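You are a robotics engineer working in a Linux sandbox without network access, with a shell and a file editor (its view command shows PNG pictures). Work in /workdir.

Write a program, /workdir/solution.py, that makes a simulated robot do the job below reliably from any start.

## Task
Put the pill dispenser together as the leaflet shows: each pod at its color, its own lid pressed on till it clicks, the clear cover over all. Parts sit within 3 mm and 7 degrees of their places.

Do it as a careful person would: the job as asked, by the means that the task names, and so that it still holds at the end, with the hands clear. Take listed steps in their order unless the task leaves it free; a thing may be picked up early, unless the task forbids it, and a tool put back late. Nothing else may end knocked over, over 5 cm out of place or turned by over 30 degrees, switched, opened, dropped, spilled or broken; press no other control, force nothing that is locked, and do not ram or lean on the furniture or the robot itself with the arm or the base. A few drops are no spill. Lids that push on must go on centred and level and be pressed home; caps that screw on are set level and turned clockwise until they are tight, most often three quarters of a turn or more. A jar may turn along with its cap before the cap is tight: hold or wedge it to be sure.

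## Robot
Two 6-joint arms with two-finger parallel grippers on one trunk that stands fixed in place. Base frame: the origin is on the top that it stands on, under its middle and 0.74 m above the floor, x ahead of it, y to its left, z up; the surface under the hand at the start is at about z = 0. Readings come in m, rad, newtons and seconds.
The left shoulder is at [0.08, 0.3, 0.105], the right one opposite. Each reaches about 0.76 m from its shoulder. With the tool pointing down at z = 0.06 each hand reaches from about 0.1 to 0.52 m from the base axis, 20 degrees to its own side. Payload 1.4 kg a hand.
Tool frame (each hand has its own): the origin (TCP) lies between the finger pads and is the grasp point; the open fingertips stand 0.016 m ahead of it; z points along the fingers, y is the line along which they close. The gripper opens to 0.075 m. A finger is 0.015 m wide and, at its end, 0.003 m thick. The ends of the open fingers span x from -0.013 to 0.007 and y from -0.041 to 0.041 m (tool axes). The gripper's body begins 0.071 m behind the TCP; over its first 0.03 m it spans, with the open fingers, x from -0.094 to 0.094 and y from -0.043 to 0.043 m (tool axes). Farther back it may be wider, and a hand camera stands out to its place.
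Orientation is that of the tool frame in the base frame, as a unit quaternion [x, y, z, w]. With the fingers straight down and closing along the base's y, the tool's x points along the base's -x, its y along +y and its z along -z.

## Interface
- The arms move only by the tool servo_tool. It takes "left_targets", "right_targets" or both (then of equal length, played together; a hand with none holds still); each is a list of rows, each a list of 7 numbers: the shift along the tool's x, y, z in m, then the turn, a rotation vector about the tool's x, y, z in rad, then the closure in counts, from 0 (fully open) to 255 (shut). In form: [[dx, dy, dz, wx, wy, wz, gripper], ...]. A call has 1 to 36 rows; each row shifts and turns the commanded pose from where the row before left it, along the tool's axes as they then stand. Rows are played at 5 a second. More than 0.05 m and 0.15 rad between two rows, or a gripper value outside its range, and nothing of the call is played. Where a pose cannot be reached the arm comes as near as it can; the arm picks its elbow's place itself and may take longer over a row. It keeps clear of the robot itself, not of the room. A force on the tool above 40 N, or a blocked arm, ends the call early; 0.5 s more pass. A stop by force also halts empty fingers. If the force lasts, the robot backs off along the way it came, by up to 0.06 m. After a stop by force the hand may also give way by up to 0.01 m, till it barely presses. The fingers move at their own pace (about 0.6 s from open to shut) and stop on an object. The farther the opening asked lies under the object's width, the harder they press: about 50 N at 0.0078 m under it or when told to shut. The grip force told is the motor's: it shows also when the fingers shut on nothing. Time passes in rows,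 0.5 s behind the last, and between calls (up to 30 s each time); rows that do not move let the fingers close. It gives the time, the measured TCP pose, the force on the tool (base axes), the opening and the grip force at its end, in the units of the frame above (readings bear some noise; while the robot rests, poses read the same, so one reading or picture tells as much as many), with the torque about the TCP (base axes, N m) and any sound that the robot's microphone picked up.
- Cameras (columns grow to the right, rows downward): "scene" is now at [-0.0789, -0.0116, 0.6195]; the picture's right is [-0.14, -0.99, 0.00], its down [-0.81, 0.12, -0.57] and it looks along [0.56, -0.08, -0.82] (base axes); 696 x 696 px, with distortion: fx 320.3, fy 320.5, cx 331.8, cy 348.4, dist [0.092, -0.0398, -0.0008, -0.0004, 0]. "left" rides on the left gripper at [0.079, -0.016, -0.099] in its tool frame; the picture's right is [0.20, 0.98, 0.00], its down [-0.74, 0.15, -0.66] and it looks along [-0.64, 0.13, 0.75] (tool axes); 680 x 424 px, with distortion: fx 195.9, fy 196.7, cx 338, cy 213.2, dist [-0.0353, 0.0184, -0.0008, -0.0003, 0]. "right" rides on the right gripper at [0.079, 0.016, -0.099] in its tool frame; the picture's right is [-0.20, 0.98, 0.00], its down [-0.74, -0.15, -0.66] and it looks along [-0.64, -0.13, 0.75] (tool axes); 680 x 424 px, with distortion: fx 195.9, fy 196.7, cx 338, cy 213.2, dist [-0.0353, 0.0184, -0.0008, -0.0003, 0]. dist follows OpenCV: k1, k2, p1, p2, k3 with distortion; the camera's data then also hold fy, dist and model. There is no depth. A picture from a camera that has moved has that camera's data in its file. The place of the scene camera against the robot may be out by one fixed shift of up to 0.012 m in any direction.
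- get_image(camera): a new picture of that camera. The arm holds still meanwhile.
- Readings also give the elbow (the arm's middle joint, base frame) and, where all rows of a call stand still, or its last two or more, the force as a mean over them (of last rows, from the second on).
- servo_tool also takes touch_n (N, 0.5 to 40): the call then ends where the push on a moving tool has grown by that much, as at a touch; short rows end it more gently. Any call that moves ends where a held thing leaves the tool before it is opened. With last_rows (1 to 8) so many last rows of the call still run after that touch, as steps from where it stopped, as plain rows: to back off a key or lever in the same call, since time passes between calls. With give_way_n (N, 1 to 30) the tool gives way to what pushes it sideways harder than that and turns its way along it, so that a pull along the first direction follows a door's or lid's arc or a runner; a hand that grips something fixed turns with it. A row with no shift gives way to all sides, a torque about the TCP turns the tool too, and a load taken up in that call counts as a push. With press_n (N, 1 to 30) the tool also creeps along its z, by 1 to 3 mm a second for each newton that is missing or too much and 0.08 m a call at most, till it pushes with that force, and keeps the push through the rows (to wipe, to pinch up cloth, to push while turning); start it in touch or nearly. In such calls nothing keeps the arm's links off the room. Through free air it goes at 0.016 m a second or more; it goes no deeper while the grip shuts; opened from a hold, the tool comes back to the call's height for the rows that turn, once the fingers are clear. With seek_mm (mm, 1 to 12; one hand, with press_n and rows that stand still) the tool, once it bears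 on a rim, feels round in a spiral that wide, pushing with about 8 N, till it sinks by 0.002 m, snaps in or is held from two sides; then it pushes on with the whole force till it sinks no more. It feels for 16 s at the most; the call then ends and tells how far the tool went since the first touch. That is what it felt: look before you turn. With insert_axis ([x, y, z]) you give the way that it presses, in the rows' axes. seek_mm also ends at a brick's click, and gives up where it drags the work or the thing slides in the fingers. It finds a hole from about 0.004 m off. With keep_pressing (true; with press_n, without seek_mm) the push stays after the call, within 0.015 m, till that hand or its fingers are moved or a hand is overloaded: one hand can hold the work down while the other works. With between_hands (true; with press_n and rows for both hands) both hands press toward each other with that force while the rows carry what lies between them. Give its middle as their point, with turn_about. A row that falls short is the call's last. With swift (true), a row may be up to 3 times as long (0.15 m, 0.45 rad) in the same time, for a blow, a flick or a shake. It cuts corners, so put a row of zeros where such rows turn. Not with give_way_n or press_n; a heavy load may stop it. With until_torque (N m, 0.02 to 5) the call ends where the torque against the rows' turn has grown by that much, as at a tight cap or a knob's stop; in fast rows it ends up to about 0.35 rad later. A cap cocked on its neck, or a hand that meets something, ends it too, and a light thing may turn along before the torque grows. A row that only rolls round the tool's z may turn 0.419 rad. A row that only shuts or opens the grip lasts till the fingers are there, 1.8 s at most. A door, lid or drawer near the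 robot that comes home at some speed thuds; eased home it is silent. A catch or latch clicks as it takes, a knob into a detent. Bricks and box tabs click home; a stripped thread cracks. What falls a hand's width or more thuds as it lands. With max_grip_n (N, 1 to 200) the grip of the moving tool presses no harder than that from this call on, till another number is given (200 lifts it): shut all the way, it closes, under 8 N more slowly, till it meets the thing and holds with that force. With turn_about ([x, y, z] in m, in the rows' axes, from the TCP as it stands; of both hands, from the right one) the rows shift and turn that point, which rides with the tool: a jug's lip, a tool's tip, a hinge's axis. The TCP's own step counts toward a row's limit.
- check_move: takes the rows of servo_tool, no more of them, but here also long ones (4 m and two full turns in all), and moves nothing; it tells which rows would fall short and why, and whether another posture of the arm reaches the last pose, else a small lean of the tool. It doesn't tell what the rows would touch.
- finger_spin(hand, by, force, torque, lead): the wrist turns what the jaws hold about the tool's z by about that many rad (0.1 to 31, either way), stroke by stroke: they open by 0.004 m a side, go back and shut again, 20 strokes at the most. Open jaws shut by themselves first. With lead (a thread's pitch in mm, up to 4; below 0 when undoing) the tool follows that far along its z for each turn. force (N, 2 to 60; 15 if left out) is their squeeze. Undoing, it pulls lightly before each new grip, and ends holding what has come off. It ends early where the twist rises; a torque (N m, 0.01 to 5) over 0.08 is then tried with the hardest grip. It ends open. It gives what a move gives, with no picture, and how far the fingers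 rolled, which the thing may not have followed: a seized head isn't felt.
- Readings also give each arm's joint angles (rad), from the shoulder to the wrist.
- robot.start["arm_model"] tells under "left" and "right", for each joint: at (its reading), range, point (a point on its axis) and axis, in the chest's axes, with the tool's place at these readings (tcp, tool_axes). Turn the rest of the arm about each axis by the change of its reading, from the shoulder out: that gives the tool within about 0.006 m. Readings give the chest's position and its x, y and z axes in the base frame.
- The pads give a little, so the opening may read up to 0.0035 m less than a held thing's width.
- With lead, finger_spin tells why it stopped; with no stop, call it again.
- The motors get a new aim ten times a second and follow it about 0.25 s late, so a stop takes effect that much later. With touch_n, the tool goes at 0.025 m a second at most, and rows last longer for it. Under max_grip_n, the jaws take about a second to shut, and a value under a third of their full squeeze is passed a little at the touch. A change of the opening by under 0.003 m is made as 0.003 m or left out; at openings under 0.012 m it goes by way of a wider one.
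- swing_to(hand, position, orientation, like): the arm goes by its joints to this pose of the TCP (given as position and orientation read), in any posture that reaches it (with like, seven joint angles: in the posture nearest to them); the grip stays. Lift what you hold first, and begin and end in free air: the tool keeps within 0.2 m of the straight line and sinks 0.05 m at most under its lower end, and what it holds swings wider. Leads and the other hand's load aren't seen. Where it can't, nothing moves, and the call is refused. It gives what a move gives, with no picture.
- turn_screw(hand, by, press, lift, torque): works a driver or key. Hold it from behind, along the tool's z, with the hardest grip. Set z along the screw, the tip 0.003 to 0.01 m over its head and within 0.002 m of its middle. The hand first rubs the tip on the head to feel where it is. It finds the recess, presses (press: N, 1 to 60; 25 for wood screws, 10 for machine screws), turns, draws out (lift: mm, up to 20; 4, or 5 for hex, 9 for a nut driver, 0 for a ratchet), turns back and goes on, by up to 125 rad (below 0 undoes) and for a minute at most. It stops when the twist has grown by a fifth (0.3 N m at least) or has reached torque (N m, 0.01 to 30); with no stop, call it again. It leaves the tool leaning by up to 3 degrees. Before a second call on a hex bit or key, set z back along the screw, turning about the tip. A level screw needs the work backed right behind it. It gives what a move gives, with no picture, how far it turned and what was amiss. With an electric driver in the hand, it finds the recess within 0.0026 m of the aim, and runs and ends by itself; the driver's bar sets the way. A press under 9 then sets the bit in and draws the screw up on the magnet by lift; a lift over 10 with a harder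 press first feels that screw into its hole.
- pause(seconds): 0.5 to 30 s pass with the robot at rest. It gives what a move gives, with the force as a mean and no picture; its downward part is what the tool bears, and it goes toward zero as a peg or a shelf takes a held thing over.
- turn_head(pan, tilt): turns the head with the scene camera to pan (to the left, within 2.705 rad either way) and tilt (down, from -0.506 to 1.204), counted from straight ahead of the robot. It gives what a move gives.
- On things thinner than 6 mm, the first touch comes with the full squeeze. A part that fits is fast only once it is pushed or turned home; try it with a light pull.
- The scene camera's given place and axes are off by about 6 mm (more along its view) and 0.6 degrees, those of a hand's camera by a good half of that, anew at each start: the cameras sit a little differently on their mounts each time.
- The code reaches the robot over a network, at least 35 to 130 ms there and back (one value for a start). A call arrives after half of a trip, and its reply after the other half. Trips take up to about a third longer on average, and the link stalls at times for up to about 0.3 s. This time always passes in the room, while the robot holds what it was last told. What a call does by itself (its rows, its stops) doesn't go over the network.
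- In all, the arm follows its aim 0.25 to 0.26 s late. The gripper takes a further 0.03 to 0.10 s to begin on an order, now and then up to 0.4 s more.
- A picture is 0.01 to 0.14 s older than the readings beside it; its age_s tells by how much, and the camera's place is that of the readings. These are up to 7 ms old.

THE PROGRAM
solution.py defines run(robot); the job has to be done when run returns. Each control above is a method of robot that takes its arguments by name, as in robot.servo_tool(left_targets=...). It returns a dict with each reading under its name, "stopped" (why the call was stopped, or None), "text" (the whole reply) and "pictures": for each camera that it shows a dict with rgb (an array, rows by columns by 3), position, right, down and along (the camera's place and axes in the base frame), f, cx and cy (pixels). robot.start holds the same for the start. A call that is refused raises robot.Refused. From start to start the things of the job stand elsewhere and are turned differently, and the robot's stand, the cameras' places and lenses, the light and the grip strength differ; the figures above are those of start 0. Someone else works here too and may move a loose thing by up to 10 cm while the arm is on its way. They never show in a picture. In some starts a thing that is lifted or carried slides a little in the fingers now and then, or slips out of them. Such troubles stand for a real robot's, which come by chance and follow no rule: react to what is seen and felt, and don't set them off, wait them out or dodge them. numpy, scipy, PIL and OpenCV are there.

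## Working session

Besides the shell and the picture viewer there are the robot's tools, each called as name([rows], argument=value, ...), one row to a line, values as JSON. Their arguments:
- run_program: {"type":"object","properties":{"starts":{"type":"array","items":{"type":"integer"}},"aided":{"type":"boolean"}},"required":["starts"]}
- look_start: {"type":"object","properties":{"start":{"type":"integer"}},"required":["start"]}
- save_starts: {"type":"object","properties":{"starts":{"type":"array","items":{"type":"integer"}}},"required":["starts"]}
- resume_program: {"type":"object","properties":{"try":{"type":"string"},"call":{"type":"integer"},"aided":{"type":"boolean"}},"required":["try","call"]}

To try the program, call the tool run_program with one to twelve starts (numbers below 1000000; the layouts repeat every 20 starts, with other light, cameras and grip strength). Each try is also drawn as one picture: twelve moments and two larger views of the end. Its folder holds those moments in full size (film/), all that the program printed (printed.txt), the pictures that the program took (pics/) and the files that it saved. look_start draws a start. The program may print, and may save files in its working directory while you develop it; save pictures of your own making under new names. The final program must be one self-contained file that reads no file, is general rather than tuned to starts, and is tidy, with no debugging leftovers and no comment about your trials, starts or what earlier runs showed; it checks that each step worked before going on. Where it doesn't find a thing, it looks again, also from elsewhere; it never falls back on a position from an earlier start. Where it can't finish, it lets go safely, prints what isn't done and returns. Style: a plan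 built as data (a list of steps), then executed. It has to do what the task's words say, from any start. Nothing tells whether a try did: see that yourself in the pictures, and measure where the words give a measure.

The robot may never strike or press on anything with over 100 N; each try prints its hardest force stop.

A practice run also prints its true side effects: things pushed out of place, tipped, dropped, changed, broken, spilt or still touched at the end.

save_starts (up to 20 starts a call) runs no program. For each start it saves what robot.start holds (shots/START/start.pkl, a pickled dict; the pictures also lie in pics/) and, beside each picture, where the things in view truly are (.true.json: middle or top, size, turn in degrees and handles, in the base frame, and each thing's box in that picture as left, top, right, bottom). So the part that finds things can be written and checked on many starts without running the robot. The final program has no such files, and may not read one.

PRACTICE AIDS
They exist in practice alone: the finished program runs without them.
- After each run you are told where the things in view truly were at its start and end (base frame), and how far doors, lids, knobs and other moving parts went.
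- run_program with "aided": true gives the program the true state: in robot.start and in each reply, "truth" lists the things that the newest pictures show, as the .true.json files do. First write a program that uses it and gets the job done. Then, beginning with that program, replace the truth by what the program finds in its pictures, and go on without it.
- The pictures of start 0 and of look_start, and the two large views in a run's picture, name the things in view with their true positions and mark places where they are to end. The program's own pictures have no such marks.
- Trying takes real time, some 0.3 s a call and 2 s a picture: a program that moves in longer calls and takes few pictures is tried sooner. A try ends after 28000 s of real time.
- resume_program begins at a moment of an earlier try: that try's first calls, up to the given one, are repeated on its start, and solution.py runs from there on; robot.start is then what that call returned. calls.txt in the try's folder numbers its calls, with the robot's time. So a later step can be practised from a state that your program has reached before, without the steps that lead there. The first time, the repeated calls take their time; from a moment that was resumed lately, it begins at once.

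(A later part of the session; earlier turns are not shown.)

```bash
cd /workdir && ls && wc -l src/*.py && cat mk.sh && cat src/a_base.py src/b_shapes.py
```

```text
__pycache__
c0.py
c1.py
c2.py
c3.py
c4.py
c5.py
c6.py
d1.py
d2.py
dev.py
devtail.py
exp1.py
exp2.py
exp3.py
exp4.py
exp5.py
exp6.py
g1.py
g2.py
g3.py
g4.py
g5.py
g6.py
geo.py
h1.py
holders.pkl
k1.py
kin.py
mk.sh
mont.py
mv.py
nv.sh
o1.py
o2.py
pics
r1.py
r2.py
runs
shots
solution.py
src
src_v1
st.py
start0
sub.py
survey.py
t1.py
t2.py
t3.py
t4.py
tops.pkl
v
xlib.py
  119 src/a_base.py
  161 src/b_shapes.py
  450 src/c_vision.py
  281 src/d_arm.py
  313 src/e_bench.py
  159 src/f_plan.py
  274 src/g_job.py
   24 src/z_run.py
 1781 total
#!/bin/bash
cd /workdir; cat src/[a-y]_*.py ${1:-src/z_run.py} devtail.py > solution.py; python3 -m py_compile solution.py
"""Assemble the pill dispenser: pods into the holder, lids onto the pods, the cover over all.

The arms' readings are too coarse for these fits, so every grasp and every fit is aimed with the
hand camera, by matching models of the parts to the edges in its picture. Poses are 4 x 4 matrices
in the base frame. A thing's own frame lies in the middle of its underside, with x along the row
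of pockets (when assembled) and z up.
"""
from contextlib import suppress
from dataclasses import dataclass
from itertools import product

import cv2
import numpy as np
from numpy.linalg import inv, norm
from scipy.optimize import linear_sum_assignment
from scipy.spatial.transform import Rotation

MM = 1e-3
DEG = np.pi / 180
AXES = np.concatenate([np.eye(3), -np.eye(3)])
UP = AXES[2]
RANDOM = np.random.default_rng(0)


class Trouble(Exception):
    """A step did not go as planned."""


# ---------------------------------------------------------------- poses

def pose(shift=(0, 0, 0), turn=(0, 0, 0)):
    """The pose (or stack of poses) with this shift and rotation vector."""
    shift, turn = np.broadcast_arrays(np.array(shift, float), np.array(turn, float))
    result = np.tile(np.eye(4), shift.shape[:-1] + (1, 1))
    result[..., :3, :3] = Rotation.from_rotvec(turn.copy()).as_matrix()
    result[..., :3, 3] = shift
    return result


def twist(vector):
    """The pose (or stack of poses) for six numbers: shift, then rotation vector."""
    return pose(vector[..., :3], vector[..., 3:6])


def untwist(matrix):
    return np.r_[matrix[:3, 3], Rotation.from_matrix(matrix[:3, :3]).as_rotvec()]


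def carry(matrix, points):
    """Points carried by a pose, or by each of a stack of poses."""
    shift = matrix[:3, 3] if matrix.ndim == 2 else matrix[:, None, :3, 3]
    return np.asarray(points) @ np.swapaxes(matrix[..., :3, :3], -1, -2) + shift


def yaw_of(matrix):
    return np.arctan2(matrix[1, 0], matrix[0, 0])


def upright(place, yaw):
    return pose(place, (0, 0, yaw))


def level(matrix):
    return upright(matrix[:3, 3], yaw_of(matrix))


def raised(matrix, height):
    return pose((0, 0, height)) @ matrix


def up_axis(matrix):
    """That one of a thing's own axes which points most nearly up."""
    return AXES[(AXES @ matrix[2, :3]).argmax()]


def tilt_of(matrix, axis=UP):
    return np.arccos(np.clip(matrix[2, :3] @ axis, -1, 1))


def aligning(first, second):
    """The least turn that takes one unit vector to another."""
    axis = np.cross(first, second)
    return pose(turn=unit(axis) * np.arctan2(norm(axis), first @ second))


def apart(first, second):
    return norm(first[:3, 3] - second[:3, 3])


def wrap(angle, period=2 * np.pi):
    return (angle + period / 2) % period - period / 2


def unit(vectors):
    return vectors / (norm(vectors, axis=-1, keepdims=True) + 1e-12)


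def spread(*values):
    """Six uncertainties of a pose, from three in mm and three in degrees."""
    return np.array(values, float) * [MM, MM, MM, DEG, DEG, DEG]


def scatter(poses, sigma):
    """Each of the poses, disturbed at random in its own frame."""
    return poses @ twist(RANDOM.normal(size=(len(poses), 6)) * sigma)


def best_of(rated):
    return max(rated, key=lambda pair: pair[0], default=(0.0, None))


def search(score, poses, sigma, rounds=7):
    """The best pose and its score, found by sampling ever closer round the best ones so far."""
    for step in range(rounds):
        scores = np.concatenate([score(poses[i:i + 2000]) for i in range(0, len(poses), 2000)])
        best = poses[np.argsort(-scores)[:12]]
        poses = np.concatenate([best, scatter(np.repeat(best, 60, 0), sigma * 0.65 ** step)])
    return best[0], scores.max()


# ---------------------------------------------------------------- the things' shapes

HUES = {"red": 0, "orange": 23, "yellow": 48, "green": 105, "teal": 178, "blue": 226,
        "purple": 282}
COLORS = list(HUES)
DAYS = dict(zip(COLORS, ("MON", "TUE", "WED", "THU", "FRI", "SAT", "SUN")))

# What an edge looks like from inside to outside: the outline of a colored, a light or a dark
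# thing, a lit top turning into a shaded side, or the border of a label.
COLORED, LIGHT, DARK, CREASE, LABEL = range(5)

POCKET_PITCH, POCKET_Y = 35 * MM, 5.5 * MM


def box(half_x, half_y, bottom, top, x=0.0, y=0.0):
    """The lowest and highest corner of a box given in mm."""
    return np.array([[x - half_x, y - half_y, bottom], [x + half_x, y + half_y, top]]) * MM


def corners(block):
    return np.array(list(product(*block.T)))


def outline_edges(block, kind, radius, foot_radius):
    """A box's rounded edges, each as (start, end, normals of its two faces, radius, kind)."""
    edges, axes = [], np.eye(3)
    for (along, first, second), i, j in product([(0, 2, 1), (1, 2, 0), (2, 1, 0)], (0, 1), (0, 1)):
        rounding = (foot_radius if (first, i) == (2, 0) else radius) * MM
        normals = axes[first] * (2 * i - 1), axes[second] * (2 * j - 1)
        ends = block.copy()
        ends[:, first], ends[:, second] = block[i, first], block[j, second]
        edges.append((*(ends - rounding * sum(normals)), *normals, rounding, kind))
    return edges


def top_edges(block, kind, hollow=False):
    """The four edges round the top of a box, or round the mouth of a hollow."""
    return [(start, end, top, -side if hollow else side, 0.0, kind)
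            for start, end, top, side, _, _ in outline_edges(block, kind, 0, 0) if top[2] > 0]


class Shape:
    """A thing's solid boxes and points sampled along its edges."""

    def __init__(self, boxes, edges, step):
        self.boxes = np.array(boxes)
        self.corners = np.concatenate([corners(block) for block in boxes])
        self.bounds = np.array([self.corners.min(0), self.corners.max(0)])
        self.middle = self.bounds.mean(0)
        samples = []
        for start, end, *rest in edges:
            length = norm(end - start)
            margin = min(2.5 * MM / length, 0.4)
            for share in np.linspace(margin, 1 - margin, max(2, int(length / step) - 1)):
                samples.append((start + share * (end - start), unit(end - start), *rest))
        self.point, self.along, self.face, self.side, self.radius, self.kind = map(
            np.array, zip(*samples))

    def edges_from(self, eye):
        """The edge points that show from `eye`, their directions, outward vectors and kinds."""
        sight = unit(eye - self.point)
        face, side = (self.face * sight).sum(1), (self.side * sight).sum(1)
        across = unit(np.cross(self.along, sight))
        across *= np.sign((across * (self.face + self.side)).sum(1))[:, None]
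        point = self.point + across * self.radius[:, None]
        outline = self.kind < CREASE
        beside = point + across * 0.7 * MM
        free = ~self.hides(eye, beside + (beside - eye))
        inner = (face > 0.15) & ((side > 0.15) | (side < -0.02) | (self.kind == LABEL))
        inner &= ~self.hides(eye, point + sight * 2 * MM) & ~free
        keep = np.where(outline, (face * side < 0) & free, inner)
        outward = np.where(outline[:, None], across, self.side)
        return point[keep], self.along[keep], outward[keep], self.kind[keep]

    def hides(self, eye, points, margin=0.0):
        """Whether the shape lies between `eye` and each point (all in its own frame)."""
        rays = (points - eye + 1e-12)[:, None]
        first = (self.boxes[:, 0] - margin - eye) / rays
        second = (self.boxes[:, 1] + margin - eye) / rays
        enter, leave = np.minimum(first, second).max(2), np.maximum(first, second).min(2)
        return ((enter < leave) & (enter < 1) & (leave > 0)).any(1)

    def distance(self, points):
        """How far each point (in the shape's own frame) lies outside it."""
        points = points[..., None, :]
        beyond = np.maximum(self.boxes[:, 0] - points, points - self.boxes[:, 1])
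        return norm(np.maximum(beyond, 0), axis=-1).min(-1)

    def heights(self, place):
        return carry(place, self.corners)[..., 2]

    def settled(self, place, up):
        """This pose, turned about the shape's middle till its own axis `up` points straight up."""
        return place @ pose(self.middle) @ aligning(up, place[2, :3]) @ pose(-self.middle)


def pod_shape():
    body, neck, mouth = box(15, 21, 0, 22), box(12.8, 18.8, 22, 28), box(10.3, 16.3, 22, 28)
    return Shape([body, neck],
                 outline_edges(body, COLORED, 1.0, 0.5) + outline_edges(neck, COLORED, 0.6, 0)
                 + top_edges(mouth, CREASE, hollow=True) + top_edges(neck, CREASE), 2.5 * MM)


def lid_shape(bottom):
    body = box(15, 21, bottom, 11)
    return Shape([body], outline_edges(body, COLORED, 1.5, 0.5)
                 + top_edges(box(14.7, 20.7, 0, 10.4), CREASE), 2 * MM)


def holder_shape():
    plate, frame = box(132, 38.5, 0, 12), box(124.3, 24.6, 12, 20, y=5.5)
    edges = outline_edges(plate, LIGHT, 2.2, 2.2) + top_edges(frame, CREASE)
    for x in np.arange(-3, 4) * 35:
        edges += top_edges(box(15.7, 21.7, 12, 20, x, 5.5), CREASE, hollow=True)
        edges += top_edges(box(15.1, 5.5, 12, 12.3, x, -30.6), LABEL)
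    return Shape([plate, frame], edges, 4 * MM)


def plain_shape(block):
    return Shape([block], outline_edges(block, LIGHT, 0, 0), 20 * MM)


POD, LID, CLOSED_POD, HOLDER = pod_shape(), lid_shape(0), lid_shape(-14), holder_shape()
COVER = plain_shape(box(127, 28, 0, 40))
TAG = plain_shape(box(17, 8, -1, 1, y=-36.1))  # a label, in the frame of the pod that it names
LEAFLET = plain_shape(box(240, 60, 0, 300, y=325))  # where it may stand, in the holder's frame


def hand_points(opening):
    """Points on the fingers, the gripper's body and the camera, in the tool frame."""
    slices = ((17, -9, 3), (11, -13, 4), (5, -18, 5), (-10, -31, 8), (-30, -48, 16))
    fingers = [(x, side * (opening / MM / 2 + y), z) for z, back, thickness in slices
               for x in np.linspace(back, 7, 4) for y in (0, thickness) for side in (-1, 1)]
    body = list(product((-94, -67, -40, -13, 15), (-55, -28, 0, 28, 55), (-71, -100)))
    camera = list(product((66, 92), (-30, 0, 30), (-90,)))
    return np.array(fingers + body + camera) * MM


class Fingers:
    """The two fingers' outlines as the hand's own camera sees them, in the tool frame."""

    OUTLINES = np.array([
        [(-54.0, -2.6, -37.5), (-9.3, 0.1, 13.5), (4.4, -0.6, 18.6), (6.0, -3.0, 16.6),
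         (5.9, -7.8, -10.4), (5.9, -25.0, -51.8)],
        [(-48.3, 1.8, -32.7), (-7.1, -0.4, 15.3), (4.7, 0.1, 17.6), (8.0, 1.2, 14.1),
         (8.1, 5.9, -12.6), (8.8, 19.5, -47.1)]]) * MM

    def __init__(self, sign, opening):
        shifts = np.array([[(0, -opening / 2, 0)], [(0, opening / 2, 0)]])
        self.outlines = (self.OUTLINES + shifts) * (1, sign, 1)

    def edges_from(self, _eye):
        samples = []
        for line in self.outlines:
            for start, end, count in zip(line, line[1:], (14, 4, 2, 8, 12)):
                for share in np.linspace(0.15, 0.85, count):
                    point = start + share * (end - start)
                    samples.append((point, unit(end - start), unit(point - line.mean(0)), DARK))
        return tuple(map(np.array, zip(*samples)))
```

```bash
cd /workdir && cat src/c_vision.py
```

```text
# ---------------------------------------------------------------- pictures

def camera_pose(picture):
    """The camera's pose as the robot reports it."""
    axes = np.array([picture["right"], picture["down"], picture["along"]]).T
    return pose(picture["position"], Rotation.from_matrix(axes).as_rotvec())


def sample(image, pixels, method=cv2.INTER_LINEAR):
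    """The image's values at a 2-D array of pixel positions."""
    return cv2.remap(image, pixels.astype(np.float32), None, method,
                     borderMode=cv2.BORDER_REPLICATE)


def hull_of(pixels):
    return cv2.convexHull(np.asarray(pixels, np.float32))[:, 0]


class View:
    """A picture, the best estimate of its camera's pose, and which pixels show the room."""

    def __init__(self, picture, camera, white_balance=1.0):
        self.camera = camera
        self.focal = np.array([picture["f"], picture.get("fy", picture["f"])])
        self.centre = np.array([picture["cx"], picture["cy"]])
        self.distortion = np.array(picture.get("dist", np.zeros(5)), float)
        self.rgb = cv2.GaussianBlur(np.asarray(picture["rgb"], np.float32), (0, 0), 0.6)
        self.clipped = self.rgb[..., 0] > 248
        self.rgb *= np.float32(white_balance)
        self.purities = {}
        self.gray = self.rgb.mean(2)
        self.hue, self.saturation, self.value = cv2.split(
            cv2.cvtColor(self.rgb, cv2.COLOR_RGB2HSV))
        self.saturation *= self.value / (self.value + 8)
        self.clear = np.zeros_like(self.gray)
        self.clear[3:-3, 3:-3] = 1

    def project(self, points):
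        local = carry(inv(self.camera), points)
        depth = np.maximum(local[..., 2], 1e-3)
        x, y = local[..., 0] / depth, local[..., 1] / depth
        k1, k2, p1, p2, k3 = self.distortion
        r2 = np.minimum(x * x + y * y, 1.3 * ((self.centre / self.focal) ** 2).sum())
        gain = 1 + r2 * (k1 + r2 * (k2 + r2 * k3)) + np.clip(2 * (p1 * y + p2 * x), -0.1, 0.1)
        return np.stack([x * gain + p2 * r2, y * gain + p1 * r2], -1) * self.focal + self.centre

    def on_level(self, pixel, height):
        """The point at this height that the pixel shows, or None."""
        flat = cv2.undistortPoints(((pixel - self.centre) / self.focal).reshape(1, 1, 2),
                                   np.eye(3), self.distortion).ravel()
        ray, eye = self.camera[:3, :3] @ np.r_[flat, 1], self.camera[:3, 3]
        return eye + ray * (height - eye[2]) / ray[2] if ray[2] < -0.1 else None

    def mask_gripper(self, fingers, tool):
        """Mark the fingers, and the gripper's body behind them, as not showing the room."""
        hand = np.zeros(self.gray.shape, np.uint8)
        lines = self.project(carry(tool, fingers.outlines))
        roots = lines[:, (0, -1)].reshape(-1, 2)
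        body = np.concatenate([roots + step for step in ((0, 0), (-40, 20), (40, 20), (0, 400))])
        for points in (*lines, body):
            cv2.fillConvexPoly(hand, cv2.convexHull(np.round(points).astype(np.int32)), 1)
        self.clear[cv2.dilate(hand, np.ones((5, 5), np.uint8)) > 0] = 0

    def outline(self, shape, place):
        """The convex outline of a shape in the picture."""
        return hull_of(np.clip(self.project(carry(place, shape.corners)), -5e3, 5e3))

    def without(self, things):
        """Which pixels show the room, but none of these things."""
        clear = self.clear.copy()
        for shape, place in things:
            if carry(inv(self.camera) @ place, shape.corners)[:, 2].min() > 0:
                cv2.fillConvexPoly(clear, np.round(self.outline(shape, place)).astype(np.int32), 0)
        return clear

    def purity(self, color):
        """For each pixel, how strongly it has this color (0 to 1)."""
        if color not in self.purities:
            warm = HUES[color] < 60
            off = wrap(self.hue - HUES[color], 360)
            # Overexposure clips the red channel first, which pushes warm hues toward yellow.
            off -= np.clip(off, 0, warm * (4 if color == "red" else 16) * self.clipped)
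            self.purities[color] = self.saturation * np.exp(-(off / (13 if warm else 30)) ** 4)
        return self.purities[color]


@dataclass
class Match:
    """A fitted pose, its covariance (own frame), and the share and number of edge points found."""
    pose: np.ndarray
    covariance: np.ndarray
    share: float
    count: int


def visible_edges(view, shape, place, others):
    """The shape's edge points in view: points, pixels, outward normals in the picture, kinds."""
    eye = view.camera[:3, 3]
    point, along, outward, kind = shape.edges_from(carry(inv(place), eye))
    world = carry(place, point)
    pixel = view.project(world)
    normal = unit(view.project(carry(place, point + along * 1e-4)) - pixel)[:, ::-1] * (-1, 1)
    outside = view.project(carry(place, point + outward * 1e-4)) - pixel
    normal *= np.sign((outside * normal).sum(1))[:, None]
    keep = sample(view.clear, pixel[None])[0] > 0.99 if len(point) else np.zeros(0, bool)
    for other, other_place in others:
        back = inv(other_place)
        keep &= ~other.hides(carry(back, eye), carry(back, world), 0.7 * MM)
    return point[keep], pixel[keep], normal[keep], kind[keep]


def edge_strength(view, pixel, normal, kind, reach, purity):
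    """How much the picture looks like each edge at offsets of up to `reach` along its normal."""
    offsets = np.arange(-reach - 2, reach + 2.1, 0.5)
    line = pixel[:, None] + normal[:, None] * offsets[:, None]
    rgb = sample(view.rgb, line, cv2.INTER_CUBIC)
    fall = rgb[:, 3:-5] - rgb[:, 5:-3]
    strength = fall.mean(2)
    strength[kind == DARK] *= -1
    strength[kind == LABEL] = -fall.min(2)[kind == LABEL]
    if purity is not None:
        pure = sample(purity, line)
        gate = np.clip((pure[:, :-8] - pure[:, 8:] - 0.05) / 0.1, 0, 1)
        chroma = norm(fall - fall.mean(2, keepdims=True), axis=2)
        strength[kind == COLORED] = (1.5 * chroma * gate)[kind == COLORED]
        strength *= pure[:, :-8] > 0.12
    return offsets[4:-4], np.maximum(strength, 0)


def fit(view, shape, expected, sigma, color=None, others=(), reach=6, start=None):
    """Match a shape's edges to the picture, within about `sigma` of the expected pose."""
    place = expected if start is None else start
    purity = view.purity(color) if color else None
    prior = np.diag(1 / np.r_[sigma, 0.25] ** 2)  # the last unknown: how much outlines swell, px
    for span in (reach, max(reach // 2, 3), 3, 2, 2):
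        point, pixel, normal, kind = visible_edges(view, shape, place, others)
        if len(point) < 12:
            return Match(expected, np.diag(sigma ** 2), 0.0, 0)
        moved = view.project(carry(place @ twist(np.eye(6) * 1e-5), point)) - pixel
        slope = np.c_[(moved * normal).sum(2).T / 1e-5, kind < CREASE]
        offsets, strength = edge_strength(view, pixel, normal, kind, span, purity)
        drift = np.r_[untwist(inv(expected) @ place), 0]
        if span > 3:
            place = place @ twist(coarse_step(slope, offsets, strength, prior, drift))
            continue
        offset, found = edge_peaks(offsets, strength)
        step = np.zeros(7)
        for _ in range(6):
            miss = offset - slope @ step
            weighted = slope.T * (2 * found / (1 + (miss / (0.3 * span)) ** 2))
            covariance = inv(weighted @ slope + prior)
            step = covariance @ (weighted @ offset - prior @ drift)
        place = place @ twist(step)
    good = (found > 0.3) & (abs(miss) < 0.9)
    return Match(place, covariance[:6, :6], good.mean(), int(good.sum()))


def coarse_step(slope, offsets, strength, prior, drift):
    """The change of pose that lays the most edge points on edges, found by sampling."""
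    span, rows = offsets[-1], np.arange(len(slope))
    root = np.linalg.cholesky(inv(slope.T @ slope / len(slope) * (4 / span) ** 2 + prior))
    votes = (strength / (strength + 10)).astype(np.float32)
    best = np.zeros((1, 7))
    for scale in (1, 0.6, 0.35, 0.2, 0.1):
        soft = cv2.GaussianBlur(votes, (0, 1), 0.5 + 0.3 * span * scale)
        soft[:, (0, -1)] = 0
        steps = best[RANDOM.integers(len(best), size=800)]
        steps = np.concatenate([best, steps + scale * RANDOM.normal(size=(800, 7)) @ root.T])
        index = np.clip(np.round((steps @ slope.T + span) * 2), 0, len(offsets) - 1).astype(int)
        cost = ((steps + drift) @ prior * (steps + drift)).sum(1)
        best = steps[np.argsort(0.3 * cost - soft[rows, index].sum(1))[:10]]
    return best[0]


def edge_peaks(offsets, strength):
    """Where each edge point's strongest edge lies, and how far it can be trusted (0 to 1)."""
    rows, peak = np.arange(len(strength)), strength.argmax(1)
    inner = np.clip(peak, 1, len(offsets) - 2)
    before, top, after = (strength[rows, inner + k] for k in (-1, 0, 1))
    between = np.clip(0.5 * (before - after) / np.minimum(before - 2 * top + after, -1e-6), -1, 1)
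    return offsets[inner] + 0.5 * between, (peak == inner) * np.clip((top - 1.5) / 6, 0, 1)


def drift(before, after, shape, place):
    """How many pixels a held part has moved between two pictures, and how alike it looks (to 1)."""
    mask = np.zeros(before.gray.shape, np.float32)
    cv2.fillConvexPoly(mask, np.round(before.outline(shape, place)).astype(np.int32), 1)
    mask = cv2.erode(mask * before.clear, np.ones((7, 7)))
    first, second = (np.tanh(8 * np.log((view.gray + 8) / (cv2.GaussianBlur(view.gray, (0, 0), 1.8) + 8)))
                     for view in (before, after))
    x, y, width, height = cv2.boundingRect(mask.astype(np.uint8))
    reach, window = 14, np.s_[y:y + height, x:x + width]
    around = np.pad(second, reach)[y:y + height + 2 * reach, x:x + width + 2 * reach]
    likeness = cv2.matchTemplate(around, first[window], cv2.TM_CCOEFF_NORMED, mask=mask[window])
    fine = cv2.resize(np.nan_to_num(likeness), None, fx=5, fy=5, interpolation=cv2.INTER_CUBIC)
    _, best, _, spot = cv2.minMaxLoc(fine)
    return (np.array(spot) - 2) / 5 - reach, best


# ---------------------------------------------------------------- finding things

def border(half_x, half_y, z, count):
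    """Points along the sides of a rectangle in mm, `count` on each long side."""
    long_sides = [(x, y, z) for x in np.linspace(-120, 120, count) for y in (-half_y, half_y)]
    ends = [(x, y, z) for x in (-half_x, half_x) for y in np.linspace(-22, 22, count // 2)]
    return np.array(long_sides + ends) * MM


LABEL_POINTS = np.array([(35 * k + x, y, 12.3) for k in range(-3, 4)
                         for x in (-12.5, 0, 12.5) for y in (-34, -27)]) * MM


def holder_score(view):
    """A function that rates poses of the holder: a light plate with a row of colored labels."""
    light = np.log(cv2.GaussianBlur(view.value, (0, 0), 1.5) + 10)
    chroma = cv2.GaussianBlur(view.saturation * view.value, (0, 0), 1.0)
    inside, outside = border(127, 33, 12, 12), border(144, 52, 6, 12)

    def score(poses):
        def contrast(image, first, second, scale):
            first, second = view.project(carry(poses, first)), view.project(carry(poses, second))
            seen = sample(view.clear, first) * sample(view.clear, second)
            votes = np.tanh((sample(image, first) - sample(image, second)) / scale) * seen
            return votes.sum(1) / np.maximum(seen.sum(1), 0.7 * seen.shape[1])

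        return (contrast(light, inside, outside, 0.4)
                + contrast(chroma, LABEL_POINTS, LABEL_POINTS + (0, 10 * MM, 4 * MM), 50))

    return score


def cover_score(view, others, widths):
    """A function that rates poses of the cover, whose top shows as a faint, light blue veil."""
    soft = np.log(cv2.GaussianBlur(view.rgb, (0, 0), 0.6) + 10)
    blue = cv2.GaussianBlur(soft[..., 2] - soft[..., 0], (0, 0), 1.0)
    veil = soft[..., 1:].mean(2) + 2 * blue
    clear = cv2.erode(view.without(others) * (view.saturation < 0.35), np.ones((5, 5)))
    inside, outside = (np.concatenate([border(127 + way * w, 28 + way * w, 40, 24) for w in widths])
                       for way in (-1, 1))
    sides = np.eye(4)[np.tile([0, 1] * 24 + [2] * 12 + [3] * 12, len(widths))]

    def score(poses):
        first, second = view.project(carry(poses, inside)), view.project(carry(poses, outside))
        seen = sample(clear, first) * sample(clear, second)
        votes = np.maximum(np.tanh((sample(veil, first) - sample(veil, second)) / 0.06), -0.2)
        votes += np.clip(sample(blue, first) / 0.05, -1, 0)
        return ((votes * seen) @ sides / np.maximum(seen @ sides, 0.4 * sides.sum(0))).mean(1)

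    return score


def fit_cover(view, expected, sigma, others):
    """The cover's score (to 1) and pose, within about `sigma` of the expected one."""
    veil = cover_score(view, others, (0.8, 2, 4.5))

    def score(poses):
        shifts = (inv(expected) @ poses)[:, :3, 3] / (sigma[:3] + 1e-6)
        return veil(poses) - 0.004 * (shifts ** 2).sum(1)

    return search(score, scatter(np.tile(expected, (3000, 1, 1)), sigma), sigma / 3)[::-1]


def label_votes(view, holder):
    """How strongly each of the holder's labels, from its -x end on, shows each color."""
    pixels = view.project(carry(holder, LABEL_POINTS)).reshape(7, -1, 2)
    return np.array([sample(view.purity(color) * view.clear, pixels).mean(1) for color in COLORS]).T


def lettering(view, lid, day):
    """How well the lid's top shows the day's name along its x, and against it (each to 1)."""
    def detail(image):
        return image - cv2.GaussianBlur(image, (0, 0), 5)

    spots = np.dstack(np.meshgrid(np.arange(-15, 15, 0.25), np.arange(12, -12, -0.25), [11])) * MM
    top = detail(np.log(sample(view.gray, view.project(carry(lid, spots))) + 10))
    drawn = cv2.putText(np.zeros((100, 220), np.uint8), day, (15, 70), cv2.FONT_HERSHEY_SIMPLEX,
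                        2, 255, 8)
    x, y, width, height = cv2.boundingRect(drawn)
    drawn, likeness = drawn[y:y + height, x:x + width].astype(np.float32), []
    for size in product((88, 91, 94), range(28, 44, 3)):
        name = np.pad(cv2.resize(drawn, size, interpolation=cv2.INTER_AREA), 5)
        name = detail(cv2.GaussianBlur(name, (0, 0), 2))
        likeness.append([abs(cv2.matchTemplate(top, way, cv2.TM_CCOEFF_NORMED)).max()
                         for way in (name, cv2.flip(name, -1))])
    return np.max(likeness, axis=0)


def white_balance(view, holder):
    """The channel gains that turn the mat round the holder its own cool gray."""
    pixels = view.project(carry(holder, border(150, 60, 0, 40)))[None]
    mat = np.median(sample(view.rgb, pixels)[sample(view.clear, pixels) > 0.99], axis=0)
    return np.clip(np.array([0.96, 1.0, 1.01]) * mat[1] / mat, 0.75, 1.35)


def centroid(hull):
    moments = cv2.moments(hull)
    return np.array([moments["m10"], moments["m01"]]) / max(moments["m00"], 1e-9)


def color_patches(view, color, others):
    """Convex outlines of the picture's patches of this color, apart from the other things."""
    purity, patches = view.purity(color) * view.without(others), []
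    for least in (0.24, 0.36, 0.5):
        mask = cv2.morphologyEx(np.uint8(purity > least), cv2.MORPH_CLOSE, np.ones((3, 3)))
        for contour in cv2.findContours(mask, cv2.RETR_EXTERNAL, cv2.CHAIN_APPROX_SIMPLE)[0]:
            if cv2.contourArea(contour) < 50:
                continue
            hull = hull_of(contour)
            if all(overlap(hull, other) < 0.85 for other in patches):
                patches.append(hull)
    return patches


def overlap(first, second):
    """Intersection over union of two convex outlines."""
    both = np.concatenate([first, second])
    low, scale = both.min(0), 63 / max(np.ptp(both, axis=0).max(), 1)
    masks = np.zeros((2, 64, 64), np.uint8)
    for mask, hull in zip(masks, (first, second)):
        cv2.fillConvexPoly(mask, np.round((hull - low) * scale).astype(np.int32), 1)
    return masks.all(0).sum() / masks.any(0).sum()


def poses_for_patch(view, patch, shape, ground):
    """Upright poses of the shape on the ground that would show as this patch, likeliest first."""
    centred, height, middle = pose(-shape.middle), ground + shape.middle[2], centroid(patch)
    place = view.on_level(middle, height)
    if place is None:
        return []
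    rated = []
    for yaw in np.arange(0, np.pi, 15 * DEG):
        hull = view.outline(shape, upright(place, yaw) @ centred)
        if not 0.4 < cv2.contourArea(patch) / cv2.contourArea(hull) < 1.7:
            continue
        shift = middle - centroid(hull)
        better = view.on_level(middle + shift, height)
        if better is not None:
            rated.append((overlap(patch, hull + shift), upright(better, yaw) @ centred))
    return [guess for value, guess in sorted(rated, key=lambda r: -r[0]) if value > 0.5]


def color_agreement(view, shape, place, color, others=()):
    """How well the shape at this pose is filled with its color and not surrounded by it (to 1)."""
    mask = np.zeros(view.gray.shape, np.uint8)
    cv2.fillConvexPoly(mask, np.round(view.outline(shape, place)).astype(np.int32), 1)
    clear = (view.without(others) > 0).astype(np.uint8)
    ring = cv2.dilate(mask, np.ones((11, 11))) - cv2.dilate(mask, np.ones((5, 5)))
    purity = view.purity(color)
    inside, around = purity[(mask & clear) > 0], purity[(ring & clear) > 0]
    if len(inside) < 30 or not len(around):
        return 0.0
    level = max(0.2, 0.6 * np.median(inside))
    return (inside > level).mean() - (around > level).mean()


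def top_agreement(view, shape, place, color):
    """How well the top looks plain with a name on it (a lid) or hollow (a pod), up to 1."""
    eye = carry(inv(place), view.camera[:3, 3])
    if unit(eye)[2] < 0.3:
        return 0.35
    if shape is LID and norm(eye) < 0.25:
        return np.clip((lettering(view, place, DAYS[color]).max() - 0.45) / 0.2, 0, 1)
    spots = np.array(list(product(np.linspace(-12, 12, 9), (-18, -15, -12, -9, 9, 12, 15, 18),
                                  [shape.bounds[1, 2] / MM]))) * MM
    light = np.log(sample(view.value, view.project(carry(place, spots))[None])[0] + 1)
    shading = spots @ np.linalg.lstsq(spots, light, rcond=None)[0]
    plain = np.clip((0.33 - np.ptp(np.percentile(light - shading, (15, 85)))) / 0.18, 0, 1)
    return plain if shape is LID else 1 - plain


def rating(view, shape, match, color, others):
    """How sure it is that the match shows this very part (to 1)."""
    return (match.share * color_agreement(view, shape, match.pose, color, others)
            * (0.4 + 0.6 * top_agreement(view, shape, match.pose, color)))


def find_upright(view, shape, color, ground, wanted, sigma, others=()):
    """Rated matches of an upright pod or lid to the picture, at places that pass `wanted`."""
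    found = []
    for patch in color_patches(view, color, others):
        guesses = [g for g in poses_for_patch(view, patch, shape, ground) if wanted(g[:3, 3])]
        for guess in guesses[:4:3]:
            match = fit(view, shape, guess, sigma, color, reach=4)
            found.append((rating(view, shape, match, color, others), match))
    return found


def sight_lines(view, shape, color, ground, others):
    """For each patch that may be this part, the lowest and highest point that it may lie at."""
    for patch in color_patches(view, color, others):
        low, high = (view.on_level(centroid(patch), ground + height) for height in (0, 0.055))
        if low is not None:
            if 0.15 < cv2.contourArea(patch) / cv2.contourArea(view.outline(shape, pose(low))) < 4:
                yield np.array([low, high])


def outline_score(view, shape, color, ground, others):
    """A function that rates poses of a part: its color reaches to its outline and ends there."""
    block = Shape([shape.bounds], outline_edges(shape.bounds, COLORED, 0, 0), 8 * MM)
    colored = np.tanh((view.purity(color) - 0.27) / 0.12) * view.without(others)
    colored = cv2.GaussianBlur(colored, (0, 0), 1)

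    def score(poses):
        sight = (inv(poses) @ view.camera)[:, None, :3, 3] - block.point
        on_outline = (sight * block.face).sum(2) * (sight * block.side).sum(2) < 0
        middle = view.project(carry(poses, [shape.middle]))
        rays = view.project(carry(poses, block.point)) - middle
        votes = sum(np.sign(1 - scale) * sample(colored, middle + scale * rays)
                    for scale in (0.7, 0.92, 1.06, 1.25)) / 4
        sunk = np.maximum(ground - 0.012 - shape.heights(poses).min(1), 0)
        return (votes * on_outline).sum(1) / (on_outline.sum(1) + 1e-6) - 20 * sunk

    return score


def find_tumbled(views, shape, color, ground, others, wanted):
    """Rated poses of a pod or lid that may lie any way up and on other things, from two views."""
    outlines = [outline_score(view, shape, color, ground, others) for view in views]
    found, centred = [], pose(-shape.middle)

    def score(poses):
        return sum(outline(poses @ centred) for outline in outlines)

    lines = [line for view in views for line in sight_lines(view, shape, color, ground, others)]
    for line, lean in product(lines, (0.2, 3, 3)):
        if not wanted(line.mean(0)):
            continue
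        places = np.linspace(*line, 1500) + RANDOM.normal(size=(1500, 3)) * 5 * MM
        poses = (pose(places, np.outer(RANDOM.random(1500) * np.pi, UP))
                 @ pose(turn=RANDOM.normal(size=(1500, 3)) * (lean, lean, 0)))
        guess, _ = search(score, poses, spread(4, 4, 4, 10, 10, 10))
        # The outline does not tell which of the like faces is the top.
        for turn in np.arange(0, 360, 90 if shape is POD else 180) * DEG:
            place = guess @ pose(turn=(0, turn, 0)) @ centred
            ratings = [rating(view, shape, fit(view, shape, place, spread(2, 2, 2, 3, 3, 3), color),
                              color, others) for view in views]
            found.append((np.mean(ratings), place))
    return found


def track(view, shape, color, expected, others):
    """The rating and pose of a part that lies about as expected, at the same height."""
    up = abs(up_axis(expected))
    sigma = spread(*(7 - 6 * up), *(2 + 4 * up))
    score = outline_score(view, shape, color, -np.inf, others)
    shifts = pose(RANDOM.normal(size=(2000, 3)) * (8 * MM, 8 * MM, 0))
    guess = shifts[score(shifts @ expected).argmax()] @ expected
    match = fit(view, shape, guess, sigma, color)
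    return rating(view, shape, match, color, others), match.pose
```

```bash
cd /workdir && cat src/d_arm.py
```

```text
# ---------------------------------------------------------------- the arms

JOINTS = [0, 1, 3, 4, 5, 6]  # the third of the seven readings is a dummy
FULL_OPENING = 0.075
FINGERTIP = 0.017  # how far the fingertips stand ahead of the TCP
FINGERS_DOWN = pose(turn=(0, np.pi, 0))
HALF_TURN = pose(turn=(0, 0, np.pi))
TRAVEL_HEIGHT = 0.10  # of the TCP above the mat


def angle_about(axis, first, second):
    return np.arctan2(axis @ np.cross(first, second),
                      first @ second - (first @ axis) * (second @ axis))


class Chain:
    """An arm's kinematics: a turntable, three parallel joints, a sideways wrist and a roll."""

    def __init__(self, model, chest):
        self.home, self.limits = np.array(model["at"])[JOINTS], np.array(model["range"])[JOINTS]
        self.points = np.array(model["point"])[JOINTS] + chest
        self.axes = unit(np.array(model["axis"])[JOINTS])
        self.home_tool = pose(np.add(model["tcp"], chest),
                              Rotation.from_matrix(np.transpose(model["tool_axes"])).as_rotvec())
        self.base = self.points[0] * (1, 1, 0)
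        wrist = self.points[5] + self.axes[5] * (self.axes[5] @ (self.points[4] - self.points[5]))
        self.wrist = carry(inv(self.home_tool), wrist)
        self.outward = np.cross(self.axes[1], (0, 0, 1))
        joints = np.array([*self.points[1:4], wrist]) - self.base
        in_plane = joints @ self.outward + 1j * joints[:, 2]
        self.shoulder, self.links = in_plane[0], np.diff(in_plane)

    def frames(self, joints):
        turns = pose(turn=self.axes * (joints - self.home)[:, None])
        turns[:, :3, 3] = self.points - np.einsum("nij,nj->ni", turns[:, :3, :3], self.points)
        for k in range(1, 6):
            turns[k] = turns[k - 1] @ turns[k]
        return turns

    def forward(self, joints):
        return self.frames(joints)[-1] @ self.home_tool

    def jacobian(self, joints, point=(0, 0, 0)):
        """Shift and turn of a point of the tool, in base axes, for each joint's turn."""
        frames = self.frames(joints)
        axes = np.einsum("nij,nj->ni", frames[:, :3, :3], self.axes)
        pivots = np.einsum("nij,nj->ni", frames[:, :3, :3], self.points) + frames[:, :3, 3]
        return np.c_[np.cross(axes, carry(frames[-1] @ self.home_tool, point) - pivots), axes].T

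    def levers(self, joints):
        """How far the wrist hangs out beyond each of the three parallel joints."""
        links = self.links * np.exp(-1j * np.cumsum((joints - self.home)[1:4]))
        return np.cumsum(links.real[::-1])[::-1]

    def inverse(self, tool):
        """The joint angles for a pose, whatever their limits, or None if it lies too far out."""
        wrist = carry(tool, self.wrist) - self.base
        swivel = angle_about(self.axes[0], self.outward, wrist)
        turn = (pose(turn=-swivel * self.axes[0]) @ tool)[:3, :3] @ self.home_tool[:3, :3].T
        pitch_axis, side_axis, roll_axis = self.axes[3:]
        pitch = angle_about(pitch_axis, roll_axis, turn @ roll_axis)
        roll = angle_about(roll_axis, turn.T @ pitch_axis, pitch_axis)
        side = np.arcsin(pitch_axis @ turn @ roll_axis) - np.arcsin(pitch_axis @ roll_axis)
        side *= np.sign(pitch_axis @ np.cross(side_axis, roll_axis))
        upper, fore, last = self.links
        goal = norm(wrist[:2]) + 1j * wrist[2] - last * np.exp(-1j * pitch) - self.shoulder
        cosine = (abs(goal) ** 2 + abs(upper) ** 2 - abs(fore) ** 2) / (2 * abs(goal * upper))
        if abs(cosine) > 1:
            return None
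        elbow = goal * abs(upper / goal) * np.exp(1j * np.arccos(cosine))
        bends = np.diff([0, -np.angle(elbow / upper), -np.angle((goal - elbow) / fore), pitch])
        return self.home + np.r_[swivel, wrap(bends), side, roll]


class Arm:
    """One arm with its gripper and camera. Its poses are true ones, as far as they are known."""

    def __init__(self, robot, side):
        self.robot, self.side = robot, side
        self.sign = 1 if side == "left" else -1
        self.chain = Chain(robot.start["arm_model"][side], robot.start["chest position"])
        self.errors = np.zeros(12)  # joint offsets (6), sag of three joints (3), base shift (3)
        self.trim = np.eye(4)  # what the last sight of the holder adds to these errors
        self.white_balance = 1.0
        self.closure = 0
        self.parked = None  # the bearing at which the arm stands out of the way
        self.partner = None
        self.sounds = ""
        self.read(robot.start)
        self.aim = self.joints.copy()  # the commanded joint angles
        self.mount = (inv(self.chain.forward(self.joints))
                      @ camera_pose(robot.start["pictures"][side]))

    def read(self, reply):
        joints = np.array(reply[f"{self.side}_joint angles"])[JOINTS]
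        rounding = reply[f"{self.side}_position"] - self.chain.forward(joints)[:3, 3]
        self.joints = joints + np.linalg.pinv(self.chain.jacobian(joints)[:3]) @ rounding
        self.opening = reply[f"{self.side}_opening"]
        self.force = np.array(reply[f"{self.side}_ft_force"])
        self.sounds += str(reply.get("heard", ""))

    def deflection(self, joints, errors):
        return errors[:6] + np.r_[0, errors[6:9] * self.chain.levers(joints), 0, 0]

    def modelled_tool(self, joints, errors):
        return pose(errors[9:]) @ self.chain.forward(joints + self.deflection(joints, errors))

    def tool(self, joints=None):
        return self.trim @ self.modelled_tool(self.joints if joints is None else joints, self.errors)

    def solve(self, tool, margin=0.01):
        """The joint readings that give this pose, or None if they come too near their limits."""
        target = inv(self.trim) @ tool
        target[:3, 3] -= self.errors[9:]
        true = self.chain.inverse(target)
        if true is None:
            return None
        joints = true - self.deflection(true - self.errors[:6], self.errors)
        low, high = self.chain.limits.T
        return joints if np.all((joints > low + margin) & (joints < high - margin)) else None

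    def solve_leaning(self, tool):
        """The joint readings for this place, with the tool leaning outward as far as it must."""
        axis = np.cross(unit((tool[:3, 3] - self.chain.base) * (1, 1, 0)), (0, 0, 1))
        for lean in np.arange(0, 0.9, 0.02):
            joints = self.solve(tool @ pose(turn=tool[:3, :3].T @ axis * lean), -np.inf)
            if joints is not None:
                allowed = np.clip(joints, *(self.chain.limits + (0.015, -0.015)).T)
                if np.allclose(joints[:5], allowed[:5]):
                    return allowed
        raise Trouble(f"the {self.side} arm cannot reach {tool[:3, 3].round(2)}")

    def polar(self, bearing, radius, height, yaw=0.0, pitch=0.0):
        """A pose of the tool, given from this arm's base."""
        return (upright(self.chain.base, bearing) @ upright((radius, 0, height), yaw)
                @ FINGERS_DOWN @ pose(turn=(0, -pitch, 0)))

    def rows(self, waypoints, speed):
        """Servo rows that lead through joint waypoints, at most `speed` metres a row."""
        rows, joints, last = [], self.aim, self.chain.forward(self.aim)
        for goal in waypoints:
            motion = np.array([self.chain.jacobian(at) @ (goal - joints) for at in (joints, goal)])
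            count = max(norm(motion[:, :3], axis=1).max() / speed,
                        norm(motion[:, 3:], axis=1).max() / 0.13, 1)
            for between in np.linspace(joints, goal, int(np.ceil(count)) + 1)[1:]:
                here = self.chain.forward(between)
                rows.append([*map(float, untwist(inv(last) @ here)), self.closure])
                last = here
            joints = goal
        return rows

    def play(self, waypoints, speed=0.035, rest=1):
        """Move through joint waypoints, then stand still for `rest` rows."""
        waypoints = [np.clip(w, *(self.chain.limits + (0.004, -0.004)).T) for w in waypoints]
        rows = self.rows(waypoints + waypoints[-1:] * rest, speed)
        for first in range(0, len(rows), 36):
            reply = self.robot.servo_tool(**{f"{self.side}_targets": rows[first:first + 36]})
            self.read(reply)
            if reply["stopped"] or "out of reach" in reply["text"]:
                # The commanded pose is now the measured one; after a stop, for both arms.
                for arm in (self, self.partner) if reply["stopped"] else (self,):
                    arm.read(reply)
                    arm.aim = arm.joints.copy()
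                raise Trouble(reply["stopped"] or f"the {self.side} arm fell short")
        self.aim = waypoints[-1]

    def move(self, *tools, speed=0.015, rest=1):
        self.play([self.solve_leaning(tool) for tool in tools], speed, rest)

    def lag(self, point=(0, 0, FINGERTIP)):
        """The way from where a point of the tool is to where it is commanded to be."""
        return carry(self.tool(self.aim), point) - carry(self.tool(), point)

    def shifted(self, joints, shift):
        """The joint angles that shift the tool from this posture without turning it."""
        return self.solve_leaning(pose(shift) @ self.tool(joints))

    def sideways(self):
        """The direction in which the turntable moves the tool toward the other arm."""
        return self.sign * unit(np.cross(self.tool()[:3, 3] - self.chain.base, UP))

    def route(self, tool, floor):
        """Joint waypoints that go up to the height `floor`, across, and down to a pose."""
        def lifted(joints, share=1.0):
            place = self.tool(joints)
            rise = floor - place[2, 3]
            return self.solve_leaning(raised(place, share * rise)) if rise > 0 else joints

        goal = self.solve_leaning(tool)
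        first, last = lifted(self.aim), lifted(goal)
        across = np.linspace(first, last, 2 + int(abs(last - first)[1:5].max() / 0.4))
        return [lifted(self.aim, 0.4), *map(lifted, across), lifted(goal, 0.4), goal]

    def can_go_to(self, tool, floor):
        """Whether the route to a pose lies within reach and clear of the robot's own body."""
        try:
            waypoints = [self.aim, *self.route(tool, floor)]
        except Trouble:
            return False
        way = np.concatenate([np.linspace(a, b, 4)[1:] for a, b in zip(waypoints, waypoints[1:])])
        poses = [self.chain.forward(joints) for joints in (self.aim, *way[-36:])]
        rows = [[*map(float, untwist(inv(a) @ b)), self.closure] for a, b in zip(poses, poses[1:])]
        reply = self.robot.check_move(**{f"{self.side}_targets": rows})
        if "every row is in reach" not in reply["text"]: note("CHECK", reply["text"][:130])
        return "every row is in reach" in reply["text"]

    def set_opening(self, opening):
        """Choose the opening for the moves to come."""
        self.closure = int(round(255 * (1 - np.clip(opening / FULL_OPENING, 0, 1))))

    def grip(self, opening):
        self.set_opening(opening)
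        self.play([self.aim], rest=2)

    def look(self, mask=True):
        reply = self.robot.get_image(camera=self.side)
        self.sounds += str(reply.get("heard", ""))
        view = View(reply["pictures"][self.side], self.tool() @ self.mount, self.white_balance)
        if mask:
            view.mask_gripper(Fingers(self.sign, self.opening), self.tool())
        return view

    def find_mount(self):
        """Find where the camera really sits from how it sees the fingers."""
        view, fingers = self.look(mask=False), Fingers(self.sign, self.opening)
        fingers.outlines = carry(inv(self.mount), fingers.outlines)
        match = fit(view, fingers, view.camera, spread(4, 4, 4, 0.3, 0.3, 0.3), reach=20)
        if match.share > 0.6:
            self.mount = self.mount @ inv(match.pose) @ view.camera
        return match.share > 0.6


class Calibration:
    """A Kalman filter that learns both arms' errors and the holder's place from sights of it."""

    ARM_SIGMA = np.r_[[0.03] * 6, [0.04] * 3, [0.002] * 3]
    BACKLASH = 0.004

    def __init__(self, arms, holder):
        self.arms = arms
        for arm in arms:
            arm.errors, arm.trim = np.zeros(12), np.eye(4)
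        self.state = np.r_[np.zeros(24), holder[:3, 3], yaw_of(holder)]
        self.covariance = np.diag(np.r_[self.ARM_SIGMA, self.ARM_SIGMA, 0.01, 0.01, 0.005, 0.02] ** 2)

    @property
    def holder(self):
        return upright(self.state[24:27], self.state[27])

    def holder_moved(self, holder):
        for index, value in zip((24, 25, 27), (*holder[:2, 3], yaw_of(holder))):
            self.state[index] = value
            self.covariance[index] = self.covariance[:, index] = 0
            self.covariance[index, index] = 0.02 ** 2

    def update(self, arm, view, match):
        """Take in a sight of the holder; set the arm's trim and the view's camera to agree."""
        seen = inv(view.camera) @ match.pose
        first = 12 * self.arms.index(arm)

        def miss(state):
            camera = arm.modelled_tool(arm.joints, state[first:first + 12]) @ arm.mount
            return untwist(inv(upright(state[24:27], state[27])) @ camera @ seen)

        self.covariance[(24, 25, 27), (24, 25, 27)] += (0.3 * MM) ** 2
        state = self.state
        for _ in range(3):
            now = miss(state)
            slope = np.array([miss(state + step) - now for step in np.eye(28) * 1e-5]).T / 1e-5
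            play = slope[:, first:first + 6] * self.BACKLASH
            doubt = slope @ self.covariance @ slope.T + 9 * match.covariance + play @ play.T
            gain = self.covariance @ slope.T @ inv(doubt)
            state = self.state - gain @ (now + slope @ (self.state - state))
        self.state = state
        self.covariance -= gain @ doubt @ gain.T
        for each, errors in zip(self.arms, state[:24].reshape(2, 12)):
            each.errors = errors
        view.camera = self.holder @ inv(seen)
        arm.trim = view.camera @ inv(arm.modelled_tool(arm.joints, arm.errors) @ arm.mount)
```

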